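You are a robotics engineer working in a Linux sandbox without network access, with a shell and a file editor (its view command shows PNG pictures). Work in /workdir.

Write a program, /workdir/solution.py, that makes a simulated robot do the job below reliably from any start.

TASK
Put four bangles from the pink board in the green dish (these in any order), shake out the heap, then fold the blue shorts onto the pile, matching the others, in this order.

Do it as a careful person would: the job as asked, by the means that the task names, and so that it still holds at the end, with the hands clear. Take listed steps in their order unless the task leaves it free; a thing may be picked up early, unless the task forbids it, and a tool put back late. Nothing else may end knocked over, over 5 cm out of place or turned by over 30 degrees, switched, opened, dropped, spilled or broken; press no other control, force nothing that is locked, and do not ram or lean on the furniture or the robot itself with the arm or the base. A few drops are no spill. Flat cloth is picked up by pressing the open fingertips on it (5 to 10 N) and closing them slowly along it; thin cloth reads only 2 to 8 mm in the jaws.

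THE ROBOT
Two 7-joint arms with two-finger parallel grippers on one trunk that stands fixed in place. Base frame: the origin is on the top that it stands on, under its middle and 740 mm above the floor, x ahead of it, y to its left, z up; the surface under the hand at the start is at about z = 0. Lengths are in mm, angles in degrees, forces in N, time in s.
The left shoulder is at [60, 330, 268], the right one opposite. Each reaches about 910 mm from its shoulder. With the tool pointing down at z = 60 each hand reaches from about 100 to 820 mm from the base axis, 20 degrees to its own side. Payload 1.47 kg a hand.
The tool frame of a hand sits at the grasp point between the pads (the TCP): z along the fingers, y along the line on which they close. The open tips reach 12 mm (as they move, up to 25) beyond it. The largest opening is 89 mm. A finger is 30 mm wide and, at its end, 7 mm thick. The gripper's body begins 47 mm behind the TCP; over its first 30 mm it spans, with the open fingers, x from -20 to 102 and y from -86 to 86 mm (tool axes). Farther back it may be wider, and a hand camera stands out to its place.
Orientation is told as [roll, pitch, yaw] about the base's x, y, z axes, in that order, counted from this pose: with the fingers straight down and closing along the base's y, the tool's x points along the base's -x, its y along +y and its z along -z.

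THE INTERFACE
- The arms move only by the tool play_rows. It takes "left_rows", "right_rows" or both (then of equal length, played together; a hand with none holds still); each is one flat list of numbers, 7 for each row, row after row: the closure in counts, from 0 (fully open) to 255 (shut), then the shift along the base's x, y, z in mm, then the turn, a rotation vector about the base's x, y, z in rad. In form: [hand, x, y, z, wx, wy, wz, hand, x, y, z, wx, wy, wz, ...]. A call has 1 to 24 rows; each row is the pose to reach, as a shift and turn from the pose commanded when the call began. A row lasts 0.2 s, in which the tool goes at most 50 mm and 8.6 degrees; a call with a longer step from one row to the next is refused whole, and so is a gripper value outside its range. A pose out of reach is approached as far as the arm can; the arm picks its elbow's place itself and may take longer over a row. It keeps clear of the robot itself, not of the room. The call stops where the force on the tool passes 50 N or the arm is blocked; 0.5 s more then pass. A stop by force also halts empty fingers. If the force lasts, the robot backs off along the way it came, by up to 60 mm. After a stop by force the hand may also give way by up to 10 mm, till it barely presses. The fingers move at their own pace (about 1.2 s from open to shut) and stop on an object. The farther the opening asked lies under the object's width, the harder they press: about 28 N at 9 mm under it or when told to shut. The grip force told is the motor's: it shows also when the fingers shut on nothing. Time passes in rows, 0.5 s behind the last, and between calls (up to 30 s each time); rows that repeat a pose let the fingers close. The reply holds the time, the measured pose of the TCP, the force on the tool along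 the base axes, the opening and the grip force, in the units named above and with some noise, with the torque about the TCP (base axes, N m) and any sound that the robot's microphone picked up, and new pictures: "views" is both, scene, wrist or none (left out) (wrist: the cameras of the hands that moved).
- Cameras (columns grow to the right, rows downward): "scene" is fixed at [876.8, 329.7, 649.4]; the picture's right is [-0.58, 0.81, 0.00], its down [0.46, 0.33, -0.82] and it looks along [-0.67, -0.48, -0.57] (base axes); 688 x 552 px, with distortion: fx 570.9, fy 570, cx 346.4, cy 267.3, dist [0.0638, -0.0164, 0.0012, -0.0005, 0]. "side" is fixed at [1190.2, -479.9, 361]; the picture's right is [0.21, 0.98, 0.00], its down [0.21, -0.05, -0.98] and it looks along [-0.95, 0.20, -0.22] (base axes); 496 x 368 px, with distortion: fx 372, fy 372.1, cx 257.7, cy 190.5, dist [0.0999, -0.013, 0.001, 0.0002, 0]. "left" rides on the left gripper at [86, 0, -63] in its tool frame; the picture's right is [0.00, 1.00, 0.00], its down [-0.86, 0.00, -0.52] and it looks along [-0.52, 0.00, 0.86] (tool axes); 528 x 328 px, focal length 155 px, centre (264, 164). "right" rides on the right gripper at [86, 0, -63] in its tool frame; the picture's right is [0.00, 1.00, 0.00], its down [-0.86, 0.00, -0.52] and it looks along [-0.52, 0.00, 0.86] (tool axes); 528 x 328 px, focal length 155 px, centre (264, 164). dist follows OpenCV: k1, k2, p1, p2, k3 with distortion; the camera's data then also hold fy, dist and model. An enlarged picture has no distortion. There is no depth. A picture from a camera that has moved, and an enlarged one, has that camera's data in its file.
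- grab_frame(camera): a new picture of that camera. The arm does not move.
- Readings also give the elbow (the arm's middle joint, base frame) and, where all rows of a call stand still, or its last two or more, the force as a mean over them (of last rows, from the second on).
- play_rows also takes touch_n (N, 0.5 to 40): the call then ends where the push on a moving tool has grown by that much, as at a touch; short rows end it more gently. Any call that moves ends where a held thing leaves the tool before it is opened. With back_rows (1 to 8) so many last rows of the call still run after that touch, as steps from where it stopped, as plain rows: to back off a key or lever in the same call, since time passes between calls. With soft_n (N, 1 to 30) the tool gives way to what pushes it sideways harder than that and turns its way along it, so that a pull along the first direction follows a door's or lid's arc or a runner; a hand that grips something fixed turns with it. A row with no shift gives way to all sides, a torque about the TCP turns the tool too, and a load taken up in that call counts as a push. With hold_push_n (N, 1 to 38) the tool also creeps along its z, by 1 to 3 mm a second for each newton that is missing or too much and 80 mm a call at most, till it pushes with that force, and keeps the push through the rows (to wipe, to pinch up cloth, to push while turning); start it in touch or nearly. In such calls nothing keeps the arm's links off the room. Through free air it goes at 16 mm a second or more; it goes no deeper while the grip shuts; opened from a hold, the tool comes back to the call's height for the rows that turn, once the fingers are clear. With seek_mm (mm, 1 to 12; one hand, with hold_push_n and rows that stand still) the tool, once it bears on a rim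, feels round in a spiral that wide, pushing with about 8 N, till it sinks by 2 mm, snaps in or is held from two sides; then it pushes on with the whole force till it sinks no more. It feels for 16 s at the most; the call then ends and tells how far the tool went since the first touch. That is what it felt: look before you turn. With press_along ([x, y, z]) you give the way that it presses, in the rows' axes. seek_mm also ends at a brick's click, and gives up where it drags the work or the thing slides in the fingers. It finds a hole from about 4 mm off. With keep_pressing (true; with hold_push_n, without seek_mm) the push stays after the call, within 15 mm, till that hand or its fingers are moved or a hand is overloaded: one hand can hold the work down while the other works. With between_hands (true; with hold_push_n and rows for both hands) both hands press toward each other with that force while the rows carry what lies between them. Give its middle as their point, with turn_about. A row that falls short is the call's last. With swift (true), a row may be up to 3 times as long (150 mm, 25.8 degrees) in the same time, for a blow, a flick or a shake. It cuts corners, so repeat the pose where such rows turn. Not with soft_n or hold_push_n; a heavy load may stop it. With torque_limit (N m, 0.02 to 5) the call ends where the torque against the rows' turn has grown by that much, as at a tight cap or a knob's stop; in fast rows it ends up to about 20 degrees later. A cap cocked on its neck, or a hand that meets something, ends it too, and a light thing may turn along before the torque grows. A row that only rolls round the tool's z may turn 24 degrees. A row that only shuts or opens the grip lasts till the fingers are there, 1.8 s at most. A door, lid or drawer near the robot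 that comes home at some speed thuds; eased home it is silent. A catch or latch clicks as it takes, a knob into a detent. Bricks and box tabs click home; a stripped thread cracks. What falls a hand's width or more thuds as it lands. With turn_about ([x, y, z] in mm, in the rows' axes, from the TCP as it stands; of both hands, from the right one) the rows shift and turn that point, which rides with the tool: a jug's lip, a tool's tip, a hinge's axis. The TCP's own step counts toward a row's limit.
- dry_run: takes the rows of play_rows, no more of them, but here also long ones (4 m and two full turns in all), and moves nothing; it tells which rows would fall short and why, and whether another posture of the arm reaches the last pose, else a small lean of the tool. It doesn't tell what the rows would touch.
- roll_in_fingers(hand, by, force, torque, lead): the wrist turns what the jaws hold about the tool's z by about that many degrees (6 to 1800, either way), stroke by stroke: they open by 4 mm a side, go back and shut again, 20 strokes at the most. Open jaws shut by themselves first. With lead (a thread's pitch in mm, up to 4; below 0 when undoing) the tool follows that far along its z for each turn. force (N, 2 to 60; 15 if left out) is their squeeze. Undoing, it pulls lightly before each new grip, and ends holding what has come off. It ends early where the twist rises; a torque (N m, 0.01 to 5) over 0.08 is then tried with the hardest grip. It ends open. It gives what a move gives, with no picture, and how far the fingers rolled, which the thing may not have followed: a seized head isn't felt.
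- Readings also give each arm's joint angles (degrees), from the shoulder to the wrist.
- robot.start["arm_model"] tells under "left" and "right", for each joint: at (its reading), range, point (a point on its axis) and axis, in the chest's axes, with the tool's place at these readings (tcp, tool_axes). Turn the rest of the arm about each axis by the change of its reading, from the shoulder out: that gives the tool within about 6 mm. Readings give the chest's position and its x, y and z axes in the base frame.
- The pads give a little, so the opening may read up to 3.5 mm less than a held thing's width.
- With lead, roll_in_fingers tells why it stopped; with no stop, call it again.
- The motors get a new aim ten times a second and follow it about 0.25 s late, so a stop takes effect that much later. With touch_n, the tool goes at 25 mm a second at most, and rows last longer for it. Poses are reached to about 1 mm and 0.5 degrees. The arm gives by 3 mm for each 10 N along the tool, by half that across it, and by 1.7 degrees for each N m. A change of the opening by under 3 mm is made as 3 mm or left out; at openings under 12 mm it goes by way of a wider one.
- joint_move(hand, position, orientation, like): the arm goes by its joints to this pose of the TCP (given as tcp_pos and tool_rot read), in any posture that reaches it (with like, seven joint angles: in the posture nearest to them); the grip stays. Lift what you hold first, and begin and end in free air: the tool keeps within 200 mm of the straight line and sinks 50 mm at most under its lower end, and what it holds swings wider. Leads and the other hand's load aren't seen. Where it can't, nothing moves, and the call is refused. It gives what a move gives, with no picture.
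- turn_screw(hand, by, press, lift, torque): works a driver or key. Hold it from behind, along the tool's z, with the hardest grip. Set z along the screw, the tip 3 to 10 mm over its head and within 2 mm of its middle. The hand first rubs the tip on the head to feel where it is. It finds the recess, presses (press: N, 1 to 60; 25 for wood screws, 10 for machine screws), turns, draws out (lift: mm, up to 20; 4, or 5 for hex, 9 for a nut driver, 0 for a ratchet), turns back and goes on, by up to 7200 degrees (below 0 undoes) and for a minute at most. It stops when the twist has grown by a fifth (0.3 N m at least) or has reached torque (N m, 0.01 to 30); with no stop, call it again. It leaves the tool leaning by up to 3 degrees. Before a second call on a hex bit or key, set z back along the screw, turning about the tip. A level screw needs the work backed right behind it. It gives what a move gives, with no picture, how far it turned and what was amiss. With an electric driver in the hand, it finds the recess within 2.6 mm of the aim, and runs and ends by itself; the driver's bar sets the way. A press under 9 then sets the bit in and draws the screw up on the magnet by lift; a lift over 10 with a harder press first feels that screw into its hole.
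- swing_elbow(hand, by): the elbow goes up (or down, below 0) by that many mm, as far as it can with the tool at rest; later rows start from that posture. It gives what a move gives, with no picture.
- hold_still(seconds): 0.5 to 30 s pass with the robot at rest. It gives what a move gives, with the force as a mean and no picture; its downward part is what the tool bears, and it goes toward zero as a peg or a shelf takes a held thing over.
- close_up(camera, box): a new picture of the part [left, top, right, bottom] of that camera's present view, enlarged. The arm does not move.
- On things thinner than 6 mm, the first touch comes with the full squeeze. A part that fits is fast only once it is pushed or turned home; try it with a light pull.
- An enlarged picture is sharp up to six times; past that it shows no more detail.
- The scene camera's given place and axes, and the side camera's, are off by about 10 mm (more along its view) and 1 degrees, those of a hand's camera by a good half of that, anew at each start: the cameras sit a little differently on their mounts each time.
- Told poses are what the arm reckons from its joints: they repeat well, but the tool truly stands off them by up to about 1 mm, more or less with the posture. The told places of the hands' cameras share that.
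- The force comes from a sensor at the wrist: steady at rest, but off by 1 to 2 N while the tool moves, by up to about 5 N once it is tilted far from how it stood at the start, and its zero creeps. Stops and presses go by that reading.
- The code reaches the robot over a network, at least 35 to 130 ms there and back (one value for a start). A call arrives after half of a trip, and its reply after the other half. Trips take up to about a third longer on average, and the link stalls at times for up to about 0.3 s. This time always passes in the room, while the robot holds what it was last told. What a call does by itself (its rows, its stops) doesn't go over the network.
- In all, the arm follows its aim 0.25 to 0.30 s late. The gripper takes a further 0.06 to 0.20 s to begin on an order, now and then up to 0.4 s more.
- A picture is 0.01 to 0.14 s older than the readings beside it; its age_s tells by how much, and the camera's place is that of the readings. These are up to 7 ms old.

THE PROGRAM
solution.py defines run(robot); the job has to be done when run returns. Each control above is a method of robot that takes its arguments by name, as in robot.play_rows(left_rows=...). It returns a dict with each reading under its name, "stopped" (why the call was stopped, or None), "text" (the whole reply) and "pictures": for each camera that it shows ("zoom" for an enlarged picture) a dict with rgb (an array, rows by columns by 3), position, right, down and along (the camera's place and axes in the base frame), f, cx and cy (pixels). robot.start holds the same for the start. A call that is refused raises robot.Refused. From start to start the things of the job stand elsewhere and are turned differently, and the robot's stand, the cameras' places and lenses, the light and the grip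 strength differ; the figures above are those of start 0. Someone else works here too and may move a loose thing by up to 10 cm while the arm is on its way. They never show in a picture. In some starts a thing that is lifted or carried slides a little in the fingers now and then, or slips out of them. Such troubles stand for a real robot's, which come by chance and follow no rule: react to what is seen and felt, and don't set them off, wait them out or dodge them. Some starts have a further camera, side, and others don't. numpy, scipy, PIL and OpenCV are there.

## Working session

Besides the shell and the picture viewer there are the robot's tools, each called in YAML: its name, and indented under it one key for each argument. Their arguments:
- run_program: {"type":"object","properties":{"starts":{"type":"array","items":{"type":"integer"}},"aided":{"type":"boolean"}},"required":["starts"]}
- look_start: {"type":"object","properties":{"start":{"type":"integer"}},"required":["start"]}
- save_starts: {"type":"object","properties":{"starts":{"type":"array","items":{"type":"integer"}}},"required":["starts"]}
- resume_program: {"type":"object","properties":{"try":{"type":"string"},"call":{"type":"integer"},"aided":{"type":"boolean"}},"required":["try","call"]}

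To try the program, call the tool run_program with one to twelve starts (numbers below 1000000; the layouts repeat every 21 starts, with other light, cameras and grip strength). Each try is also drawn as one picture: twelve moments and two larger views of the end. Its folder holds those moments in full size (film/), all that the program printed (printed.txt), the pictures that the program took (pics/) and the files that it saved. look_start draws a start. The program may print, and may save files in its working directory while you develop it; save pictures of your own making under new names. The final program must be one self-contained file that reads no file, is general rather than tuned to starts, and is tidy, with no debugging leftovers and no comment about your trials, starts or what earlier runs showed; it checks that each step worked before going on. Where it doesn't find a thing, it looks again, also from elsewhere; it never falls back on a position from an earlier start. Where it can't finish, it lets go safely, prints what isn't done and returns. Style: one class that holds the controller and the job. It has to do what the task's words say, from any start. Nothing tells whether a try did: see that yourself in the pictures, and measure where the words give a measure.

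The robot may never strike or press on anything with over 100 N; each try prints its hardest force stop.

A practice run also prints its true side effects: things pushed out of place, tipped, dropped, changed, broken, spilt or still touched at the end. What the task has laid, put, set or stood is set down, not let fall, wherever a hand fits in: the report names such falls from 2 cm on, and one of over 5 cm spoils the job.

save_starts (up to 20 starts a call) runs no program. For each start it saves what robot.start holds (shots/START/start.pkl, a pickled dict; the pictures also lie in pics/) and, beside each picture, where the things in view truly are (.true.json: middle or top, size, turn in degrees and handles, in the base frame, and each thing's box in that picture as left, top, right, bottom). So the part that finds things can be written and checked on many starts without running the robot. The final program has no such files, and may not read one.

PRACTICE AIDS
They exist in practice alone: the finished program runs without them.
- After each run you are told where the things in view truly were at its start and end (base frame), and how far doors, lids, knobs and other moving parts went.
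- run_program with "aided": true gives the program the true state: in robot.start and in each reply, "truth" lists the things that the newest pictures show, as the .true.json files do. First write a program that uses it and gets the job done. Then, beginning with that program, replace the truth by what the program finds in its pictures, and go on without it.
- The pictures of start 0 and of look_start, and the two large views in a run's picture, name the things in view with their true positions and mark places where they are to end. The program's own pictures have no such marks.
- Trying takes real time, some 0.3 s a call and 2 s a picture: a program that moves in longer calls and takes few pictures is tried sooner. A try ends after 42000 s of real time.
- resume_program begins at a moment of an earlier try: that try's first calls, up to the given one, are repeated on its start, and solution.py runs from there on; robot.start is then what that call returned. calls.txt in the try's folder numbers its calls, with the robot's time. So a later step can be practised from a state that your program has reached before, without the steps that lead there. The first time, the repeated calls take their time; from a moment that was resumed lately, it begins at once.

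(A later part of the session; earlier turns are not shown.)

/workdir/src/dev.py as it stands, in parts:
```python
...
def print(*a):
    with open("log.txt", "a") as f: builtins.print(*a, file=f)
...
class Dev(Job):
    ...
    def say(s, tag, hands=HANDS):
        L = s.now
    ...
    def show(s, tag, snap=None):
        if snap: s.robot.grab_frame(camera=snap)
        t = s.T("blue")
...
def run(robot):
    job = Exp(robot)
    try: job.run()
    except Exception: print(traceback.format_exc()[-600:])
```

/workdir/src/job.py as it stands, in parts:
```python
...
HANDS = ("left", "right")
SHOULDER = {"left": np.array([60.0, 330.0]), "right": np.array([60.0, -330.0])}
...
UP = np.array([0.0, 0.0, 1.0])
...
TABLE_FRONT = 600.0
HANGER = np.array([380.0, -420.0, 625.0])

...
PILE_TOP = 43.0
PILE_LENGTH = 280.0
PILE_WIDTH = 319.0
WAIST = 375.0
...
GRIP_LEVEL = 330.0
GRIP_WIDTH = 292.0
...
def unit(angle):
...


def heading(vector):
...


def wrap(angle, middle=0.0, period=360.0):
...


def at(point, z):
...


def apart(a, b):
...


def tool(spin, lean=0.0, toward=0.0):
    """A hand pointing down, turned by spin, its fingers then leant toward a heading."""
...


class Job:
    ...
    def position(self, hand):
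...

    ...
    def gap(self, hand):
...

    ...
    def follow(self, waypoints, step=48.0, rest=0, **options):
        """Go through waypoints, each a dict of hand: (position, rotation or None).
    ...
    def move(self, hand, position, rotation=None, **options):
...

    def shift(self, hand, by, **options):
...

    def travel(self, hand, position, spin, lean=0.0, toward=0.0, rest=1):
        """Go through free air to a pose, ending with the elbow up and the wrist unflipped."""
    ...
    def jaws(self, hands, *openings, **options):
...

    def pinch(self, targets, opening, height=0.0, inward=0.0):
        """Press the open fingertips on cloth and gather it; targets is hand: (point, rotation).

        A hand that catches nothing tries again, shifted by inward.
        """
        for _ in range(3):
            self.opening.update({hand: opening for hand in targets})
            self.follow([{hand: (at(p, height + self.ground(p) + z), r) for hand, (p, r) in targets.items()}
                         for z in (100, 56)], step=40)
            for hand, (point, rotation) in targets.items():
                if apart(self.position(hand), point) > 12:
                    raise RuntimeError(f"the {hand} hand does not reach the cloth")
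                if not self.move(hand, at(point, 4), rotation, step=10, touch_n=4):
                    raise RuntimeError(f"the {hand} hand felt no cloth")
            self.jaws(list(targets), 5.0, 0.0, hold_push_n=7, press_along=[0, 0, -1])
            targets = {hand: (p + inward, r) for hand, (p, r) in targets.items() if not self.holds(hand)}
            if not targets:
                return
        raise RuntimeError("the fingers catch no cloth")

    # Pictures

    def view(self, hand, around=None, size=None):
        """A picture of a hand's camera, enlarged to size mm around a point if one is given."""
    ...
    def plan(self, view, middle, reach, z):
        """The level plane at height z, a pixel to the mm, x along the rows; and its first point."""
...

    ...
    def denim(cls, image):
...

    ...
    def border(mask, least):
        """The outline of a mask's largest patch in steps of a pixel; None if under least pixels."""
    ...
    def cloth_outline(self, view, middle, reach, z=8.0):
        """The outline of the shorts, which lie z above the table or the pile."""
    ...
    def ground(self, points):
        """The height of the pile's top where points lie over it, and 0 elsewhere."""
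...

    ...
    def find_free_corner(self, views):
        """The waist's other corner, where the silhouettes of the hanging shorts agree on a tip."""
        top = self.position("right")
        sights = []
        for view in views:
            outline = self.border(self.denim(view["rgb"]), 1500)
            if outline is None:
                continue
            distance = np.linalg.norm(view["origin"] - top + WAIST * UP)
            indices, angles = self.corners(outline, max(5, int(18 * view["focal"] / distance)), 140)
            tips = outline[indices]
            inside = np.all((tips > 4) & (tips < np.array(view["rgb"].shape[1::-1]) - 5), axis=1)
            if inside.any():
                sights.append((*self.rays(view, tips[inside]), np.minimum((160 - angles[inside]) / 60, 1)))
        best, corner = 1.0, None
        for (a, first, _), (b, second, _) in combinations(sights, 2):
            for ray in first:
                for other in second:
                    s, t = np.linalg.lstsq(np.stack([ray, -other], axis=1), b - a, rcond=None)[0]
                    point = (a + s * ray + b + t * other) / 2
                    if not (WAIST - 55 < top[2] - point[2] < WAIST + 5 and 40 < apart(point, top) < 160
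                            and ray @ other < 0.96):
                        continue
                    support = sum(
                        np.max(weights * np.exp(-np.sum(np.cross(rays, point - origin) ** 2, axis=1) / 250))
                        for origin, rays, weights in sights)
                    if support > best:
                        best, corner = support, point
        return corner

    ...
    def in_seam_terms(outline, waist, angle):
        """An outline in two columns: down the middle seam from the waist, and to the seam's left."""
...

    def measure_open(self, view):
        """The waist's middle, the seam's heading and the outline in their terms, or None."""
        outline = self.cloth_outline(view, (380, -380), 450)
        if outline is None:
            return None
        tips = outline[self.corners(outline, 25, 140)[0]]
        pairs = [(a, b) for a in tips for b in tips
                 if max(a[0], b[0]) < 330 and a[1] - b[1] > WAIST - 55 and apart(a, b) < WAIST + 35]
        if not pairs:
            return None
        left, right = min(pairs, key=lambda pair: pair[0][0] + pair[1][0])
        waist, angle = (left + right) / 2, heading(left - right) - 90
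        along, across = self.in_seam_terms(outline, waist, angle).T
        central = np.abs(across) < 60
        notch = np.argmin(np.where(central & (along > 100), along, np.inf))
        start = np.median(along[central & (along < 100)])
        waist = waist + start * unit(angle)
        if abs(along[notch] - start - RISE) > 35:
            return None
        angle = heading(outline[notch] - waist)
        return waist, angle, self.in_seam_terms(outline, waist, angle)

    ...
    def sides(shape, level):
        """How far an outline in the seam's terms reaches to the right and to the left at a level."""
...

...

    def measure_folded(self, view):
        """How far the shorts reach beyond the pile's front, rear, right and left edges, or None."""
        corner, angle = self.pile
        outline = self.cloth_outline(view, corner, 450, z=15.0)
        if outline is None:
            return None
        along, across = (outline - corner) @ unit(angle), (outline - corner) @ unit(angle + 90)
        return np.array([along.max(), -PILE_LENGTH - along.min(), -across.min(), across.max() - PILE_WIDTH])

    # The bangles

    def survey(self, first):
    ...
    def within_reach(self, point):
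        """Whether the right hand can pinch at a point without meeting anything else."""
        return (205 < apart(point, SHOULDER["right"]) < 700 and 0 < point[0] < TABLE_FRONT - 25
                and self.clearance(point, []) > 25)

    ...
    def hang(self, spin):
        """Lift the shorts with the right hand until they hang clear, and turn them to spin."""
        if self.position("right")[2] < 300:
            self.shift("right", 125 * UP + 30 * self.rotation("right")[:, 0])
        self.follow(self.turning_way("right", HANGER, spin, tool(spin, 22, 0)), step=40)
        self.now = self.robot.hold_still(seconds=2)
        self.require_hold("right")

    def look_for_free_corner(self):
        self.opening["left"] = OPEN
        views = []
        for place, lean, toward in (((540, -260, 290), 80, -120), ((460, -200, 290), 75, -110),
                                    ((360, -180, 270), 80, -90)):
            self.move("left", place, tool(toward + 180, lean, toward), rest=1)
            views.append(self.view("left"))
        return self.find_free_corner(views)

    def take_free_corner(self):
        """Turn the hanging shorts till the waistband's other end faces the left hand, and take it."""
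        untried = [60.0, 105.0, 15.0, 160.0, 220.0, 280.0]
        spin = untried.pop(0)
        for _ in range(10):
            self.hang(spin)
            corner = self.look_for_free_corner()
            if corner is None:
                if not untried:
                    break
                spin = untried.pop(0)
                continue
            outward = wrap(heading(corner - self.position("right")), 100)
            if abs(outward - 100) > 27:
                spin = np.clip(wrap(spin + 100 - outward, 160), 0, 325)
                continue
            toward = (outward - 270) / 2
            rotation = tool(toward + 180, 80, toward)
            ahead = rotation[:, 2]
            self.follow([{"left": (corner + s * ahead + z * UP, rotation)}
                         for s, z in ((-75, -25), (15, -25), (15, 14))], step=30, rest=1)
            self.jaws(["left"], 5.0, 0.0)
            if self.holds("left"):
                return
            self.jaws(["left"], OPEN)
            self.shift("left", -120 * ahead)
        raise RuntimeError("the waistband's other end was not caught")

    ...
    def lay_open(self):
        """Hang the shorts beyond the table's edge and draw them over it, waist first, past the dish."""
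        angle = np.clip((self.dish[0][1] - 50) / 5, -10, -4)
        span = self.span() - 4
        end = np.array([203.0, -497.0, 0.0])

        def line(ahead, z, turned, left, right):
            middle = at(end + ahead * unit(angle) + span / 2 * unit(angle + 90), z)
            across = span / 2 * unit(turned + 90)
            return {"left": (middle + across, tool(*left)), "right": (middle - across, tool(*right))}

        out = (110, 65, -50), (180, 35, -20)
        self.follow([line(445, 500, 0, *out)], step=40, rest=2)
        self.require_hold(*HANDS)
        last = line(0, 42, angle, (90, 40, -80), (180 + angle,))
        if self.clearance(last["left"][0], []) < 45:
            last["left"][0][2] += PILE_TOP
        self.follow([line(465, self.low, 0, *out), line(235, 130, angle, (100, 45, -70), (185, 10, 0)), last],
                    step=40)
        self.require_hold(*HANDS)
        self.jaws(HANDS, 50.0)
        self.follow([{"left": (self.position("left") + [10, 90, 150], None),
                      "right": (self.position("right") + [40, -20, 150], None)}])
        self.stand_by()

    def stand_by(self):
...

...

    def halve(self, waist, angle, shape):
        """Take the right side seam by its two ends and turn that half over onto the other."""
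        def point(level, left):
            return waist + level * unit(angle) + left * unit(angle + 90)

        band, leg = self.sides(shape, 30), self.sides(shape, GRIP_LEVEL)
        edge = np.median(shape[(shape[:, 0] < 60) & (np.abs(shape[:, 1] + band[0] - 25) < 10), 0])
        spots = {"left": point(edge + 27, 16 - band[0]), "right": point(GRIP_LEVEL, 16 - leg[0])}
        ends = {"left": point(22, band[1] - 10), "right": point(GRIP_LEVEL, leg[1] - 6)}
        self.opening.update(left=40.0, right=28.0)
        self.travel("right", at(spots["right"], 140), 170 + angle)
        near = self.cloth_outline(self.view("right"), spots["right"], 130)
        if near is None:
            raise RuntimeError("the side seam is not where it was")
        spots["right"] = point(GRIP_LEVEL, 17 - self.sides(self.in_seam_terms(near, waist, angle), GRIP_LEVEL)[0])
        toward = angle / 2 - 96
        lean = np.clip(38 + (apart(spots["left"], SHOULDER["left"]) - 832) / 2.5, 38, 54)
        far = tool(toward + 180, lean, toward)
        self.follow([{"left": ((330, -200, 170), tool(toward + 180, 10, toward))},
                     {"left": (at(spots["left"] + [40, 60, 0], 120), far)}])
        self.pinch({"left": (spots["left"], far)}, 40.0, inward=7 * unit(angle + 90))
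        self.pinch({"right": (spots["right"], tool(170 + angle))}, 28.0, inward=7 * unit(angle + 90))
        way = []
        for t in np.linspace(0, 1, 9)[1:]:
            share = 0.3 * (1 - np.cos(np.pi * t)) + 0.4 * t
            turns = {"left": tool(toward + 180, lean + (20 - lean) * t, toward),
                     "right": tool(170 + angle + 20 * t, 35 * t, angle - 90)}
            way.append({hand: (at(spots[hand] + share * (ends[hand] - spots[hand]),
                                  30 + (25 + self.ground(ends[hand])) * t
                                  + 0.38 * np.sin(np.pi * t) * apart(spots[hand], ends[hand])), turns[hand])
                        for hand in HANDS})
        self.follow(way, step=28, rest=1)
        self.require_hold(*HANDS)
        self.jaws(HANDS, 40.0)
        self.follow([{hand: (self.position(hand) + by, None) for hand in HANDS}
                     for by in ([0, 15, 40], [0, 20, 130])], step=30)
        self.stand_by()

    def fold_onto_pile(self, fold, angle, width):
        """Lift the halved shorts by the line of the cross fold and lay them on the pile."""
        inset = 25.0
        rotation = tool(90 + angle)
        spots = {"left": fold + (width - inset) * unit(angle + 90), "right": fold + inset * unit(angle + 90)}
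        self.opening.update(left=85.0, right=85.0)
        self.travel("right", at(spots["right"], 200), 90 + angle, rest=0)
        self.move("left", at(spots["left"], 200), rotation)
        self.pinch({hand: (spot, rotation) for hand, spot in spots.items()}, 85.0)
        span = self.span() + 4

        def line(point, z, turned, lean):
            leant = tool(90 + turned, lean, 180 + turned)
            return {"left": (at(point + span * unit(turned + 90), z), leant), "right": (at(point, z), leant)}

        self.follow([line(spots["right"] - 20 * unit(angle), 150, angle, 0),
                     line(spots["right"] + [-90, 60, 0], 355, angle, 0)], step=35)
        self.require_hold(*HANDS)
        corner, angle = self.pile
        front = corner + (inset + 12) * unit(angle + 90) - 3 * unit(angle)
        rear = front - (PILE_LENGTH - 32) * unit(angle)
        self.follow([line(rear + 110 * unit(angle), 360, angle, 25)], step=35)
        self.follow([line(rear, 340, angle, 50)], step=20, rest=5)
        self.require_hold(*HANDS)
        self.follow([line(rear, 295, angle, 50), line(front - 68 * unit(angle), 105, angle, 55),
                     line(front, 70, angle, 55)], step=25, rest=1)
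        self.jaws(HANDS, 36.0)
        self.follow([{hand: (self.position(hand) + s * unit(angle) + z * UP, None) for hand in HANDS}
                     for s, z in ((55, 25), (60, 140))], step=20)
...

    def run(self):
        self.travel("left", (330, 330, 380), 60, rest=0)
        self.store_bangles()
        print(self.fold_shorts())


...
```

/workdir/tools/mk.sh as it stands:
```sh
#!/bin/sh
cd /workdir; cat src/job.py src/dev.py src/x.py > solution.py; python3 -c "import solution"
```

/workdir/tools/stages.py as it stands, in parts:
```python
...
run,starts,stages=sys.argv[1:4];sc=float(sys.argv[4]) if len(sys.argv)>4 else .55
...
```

View /workdir/tmp/a.png

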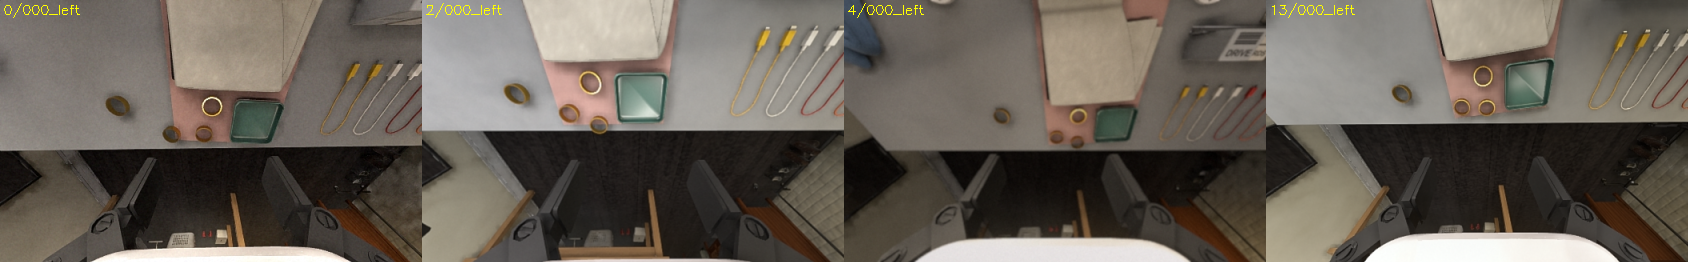

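```bash
cd /workdir && cat > tools/ed.py <<'E'
import re
s=open('/workdir/src/job.py').read()
def sub(a,b):
    global s
    assert s.count(a)==1,(s.count(a),a); s=s.replace(a,b)
def method(name,new):
    global s
    m=re.search(r'    def '+name+r'\(.*?(?=\n    def |\n    @|\n    # |\n\ndef run)',s,re.S); assert m,name
    s=s[:m.start()]+(new.strip('\n')+'\n' if new else '')+s[m.end()+(0 if new else 1):]
def save(): open('/workdir/src/job.py','w').write(s)
E
cp src/job.py src/job_033.py; cat > tmp/e.py <<'E'
import sys;sys.path[:0]=['tools']
from ed import *
sub("0 < point[0] < TABLE_FRONT - 25","-100 < point[0] < TABLE_FRONT - 25")
sub("HANGER = np.array([380.0, -420.0, 625.0])","HANGER = np.array([420.0, -420.0, 630.0])")
sub("tool(spin, 22, 0)), step=40)","tool(spin, 25, 0)), step=40)")
sub("""(((540, -260, 290), 80, -120), ((460, -200, 290), 75, -110),
                                    ((360, -180, 270), 80, -90)):""","""(((560, -245, 220), 100, -100), ((480, -180, 220), 100, -100),
                                    ((380, -170, 220), 100, -90)):""")
sub("""            outline = self.border(self.denim(view["rgb"]), 1500)""","""            outline = self.border(self.denim(view["rgb"]) & (view["rgb"].mean(axis=2) < 1), 1500)""")
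sub("untried = [60.0, 105.0, 15.0, 160.0, 220.0, 280.0]","untried = [72.0, 110.0, 30.0, 160.0, 220.0, 280.0]")
sub("""            outward = wrap(heading(corner - self.position("right")), 100)
            if abs(outward - 100) > 27:
                spin = np.clip(wrap(spin + 100 - outward, 160), 0, 325)
                continue
            toward = (outward - 270) / 2
            rotation = tool(toward + 180, 80, toward)
            ahead = rotation[:, 2]
""","""            outward = wrap(heading(corner - self.position("right")), 115)
            if abs(outward - 115) > 27:
                spin = np.clip(wrap(spin + 115 - outward, 160), 0, 325)
                continue
            toward = min(outward - 180, -78)
            rotation = tool(toward + 180, self.catch, toward)
            ahead = unit(toward)
""")
sub("a[1] - b[1] > WAIST - 55 and","a[1] - b[1] > WAIST - 85 and")
sub("""        angle = np.clip((self.dish[0][1] - 50) / 5, -10, -4)
        span = self.span() - 4
        end = np.array([203.0, -497.0, 0.0])""","""        angle = np.clip((self.dish[0][1] - 50) / 7, -7, -2)
        span = self.span() - 4
        end = np.array([170.0, -497.0, 0.0])""")
sub("line(445, 500, 0, *out)","line(480, 500, 0, *out)")
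sub("(90, 40, -80), (180 + angle,))","(90, 40, -80), (180 + angle, 20, 165))")
sub("""line(465, self.low, 0, *out), line(235, 130,""","""line(500, 200, 0, *out), line(270, 130,""")
sub("""                      "right": (self.position("right") + [40, -20, 150], None)}])""","""                      "right": (self.position("right") + [50, -20, 150], None)}])""")
method('pinch','''
    def pinch(self, targets, opening, height=0.0, inward=0.0):
        """Press the open fingertips on cloth and gather it; targets is hand: (point, rotation).

        A hand that catches too little tries again, shifted by inward.
        """
        for _ in range(3):
            self.opening.update({hand: opening for hand in targets})
            self.follow([{hand: (at(p, height + self.ground(p) + z), r) for hand, (p, r) in targets.items()}
                         for z in (100, 56)], step=40)
            for hand, (point, rotation) in targets.items():
                if apart(self.position(hand), point) > 12:
                    raise RuntimeError(f"the {hand} hand does not reach the cloth")
                if not self.move(hand, at(point, 4), rotation, step=10, touch_n=4):
                    raise RuntimeError(f"the {hand} hand felt no cloth")
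            self.jaws(list(targets), 5.0, 0.0, hold_push_n=7, press_along=[0, 0, -1])
            targets = {hand: (p + inward, r) for hand, (p, r) in targets.items() if self.gap(hand) < 2.2}
            if not targets:
                return
            self.jaws(list(targets), 14.0)
        raise RuntimeError("the fingers catch no cloth")
''')
method('halve','''
    def halve(self, waist, angle, shape):
        """Take the right side seam by its two ends and turn that half over onto the other."""
        left = unit(angle + 90)

        def point(level, across):
            return waist + level * unit(angle) + across * left

        def waist_edge(across):
            return np.median(shape[(shape[:, 0] < 60) & (np.abs(shape[:, 1] - across) < 10), 0])

        band = self.sides(shape, 30)
        self.opening.update(left=40.0, right=28.0)
        self.travel("right", at(point(GRIP_LEVEL, 20 - GRIP_WIDTH), 140), 170 + angle)
        near = self.cloth_outline(self.view("right"), self.position("right"), 130)
        if near is None:
            raise RuntimeError("the side seam is not where it was")
        leg = self.sides(self.in_seam_terms(near, waist, angle), GRIP_LEVEL)[0]
        spots = {"left": point(waist_edge(25 - band[0]) + 27, 16 - band[0]), "right": point(GRIP_LEVEL, 22 - leg)}
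        ends = {"left": point(waist_edge(band[1] - 30) + 20, band[0] - 42),
                "right": point(GRIP_LEVEL - 4, GRIP_WIDTH - self.short)}
        toward = angle / 2 - 96
        lean = np.clip(38 + (apart(spots["left"], SHOULDER["left"]) - 832) / 2.5, 38, 54)
        far = tool(toward + 180, lean, toward)
        self.follow([{"left": ((330, -200, 170), tool(toward + 180, 10, toward))},
                     {"left": (at(spots["left"] + [40, 60, 0], 120), far)}])
        self.pinch({"left": (spots["left"], far)}, 40.0, inward=7 * left)
        self.pinch({"right": (spots["right"], tool(170 + angle))}, 28.0, inward=7 * left)
        way = []
        for t in np.linspace(0, 1, 9)[1:]:
            share = 0.3 * (1 - np.cos(np.pi * t)) + 0.4 * t
            turns = {"left": tool(toward + 180, lean + (30 - lean) * t, toward),
                     "right": tool(170 + angle + 20 * t, 35 * t, angle - 90)}
            way.append({hand: (at(spots[hand] + share * (ends[hand] - spots[hand]),
                                  30 + (25 + self.ground(ends[hand] + 25 * left)) * t
                                  + 0.36 * np.sin(np.pi * t) * apart(spots[hand], ends[hand])), turns[hand])
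                        for hand in HANDS})
        self.follow(way, step=28, rest=1)
        self.require_hold(*HANDS)
        self.jaws(HANDS, 24.0)
        self.turn_out_edges(left)
        self.stand_by()

    def turn_out_edges(self, outward):
        """Brush over the pinched places, which lie curled back, so that they fall outward."""
        self.shift("right", 40 * outward - 8 * UP, step=10, touch_n=3)
        self.follow([{"left": (self.position("left") + 55 * UP, None),
                      "right": (self.position("right") + 140 * UP, None)}], step=30)
        corner = self.position("left")
        low = 43 + self.ground(corner + 60 * outward)
        self.opening["left"] = 6.0
        self.follow([{"left": (corner - 45 * outward, None)}, {"left": (at(corner - 45 * outward, low), None)}],
                    step=20, touch_n=3)
        self.shift("left", 120 * outward, step=10, touch_n=4)
        self.shift("left", 110 * UP)
''')
sub("""        inset = 25.0
        rotation = tool(90 + angle)
        spots = {"left": fold + (width - inset) * unit(angle + 90), "right": fold + inset * unit(angle + 90)}""","""        inset = 25.0
        rotation = tool(90 + angle)
        fold = fold - 6 * unit(angle)
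        spots = {"left": fold + (width - 48) * unit(angle + 90), "right": fold + inset * unit(angle + 90)}""")
sub("front = corner + (inset + 12) * unit(angle + 90) - 3 * unit(angle)\n        rear = front - (PILE_LENGTH - 32)","front = corner + (inset + 12) * unit(angle + 90) - 10 * unit(angle)\n        rear = front - (PILE_LENGTH - 38)")
method('measure_folded','''
    def measure_folded(self, view):
        """How far the shorts reach beyond the pile's front, rear, right and left edges, or None."""
        corner, angle = self.pile
        image, first = self.plan(view, corner, 450, PILE_TOP + 10)
        outline = self.border(self.denim(image), 4000)
        if outline is None:
            return None
        along, across = self.in_seam_terms(np.insert(outline + first, 2, 0, axis=1), corner, angle).T
        return np.array([along.max(), -PILE_LENGTH - along.min(), -across.min(), across.max() - PILE_WIDTH])
''')
sub("""    def run(self):
""","""    def run(self):
        self.view("left")
""")
save()
E
python3 tmp/e.py && cat > src/x.py <<'E'

class Exp(Dev):
    attempts = 1; catch = 80; short = 25; brush = True
    def restore(s, mount, white, pile, dish):
        s.mount["right"] = np.array(mount); s.white = {k: np.array(v) for k, v in white.items()}
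        s.pile = (np.array(pile[0]), pile[1]); s.dish = (np.array(dish[0]), dish[1])
    def snap(s, *cams):
        for c in cams: s.robot.grab_frame(camera=c)
    def turn_out_edges(s, outward):
        s.show("released", "scene")
        if s.brush: super().turn_out_edges(outward)
        else: s.follow([{hand: (s.position(hand) + by, None) for hand in HANDS} for by in ([0, 15, 40], [0, 20, 130])], step=30)
    def require_hold(s, *hands):
        if s.robot.tag == "fold_onto_pile": s.say("  carry"); s.show("carry", "scene")
        super().require_hold(*hands)
    def put_down(s): pass
    def run(s):
        k = STARTS.index(int(__import__("os").getcwd().split("start")[-1])); s.catch = (80, 108)[k % 2]; s.brush = k // 2 % 3 > 0; s.short = (18, 32)[k // 4 % 2]
        print("variant", k, "catch", s.catch, "brush", s.brush, "short", s.short); super().run()
STARTS = [0, 1, 2, 3, 4, 6, 8, 11, 12, 13, 14, 18]
E
sed -i 's/print(traceback.format_exc()\[-600:\])/print("END", traceback.format_exc()[-600:] if "RuntimeError" not in traceback.format_exc() else traceback.format_exc().splitlines()[-1])/' src/dev.py; sh tools/mk.sh
```

```text
(no output)
```

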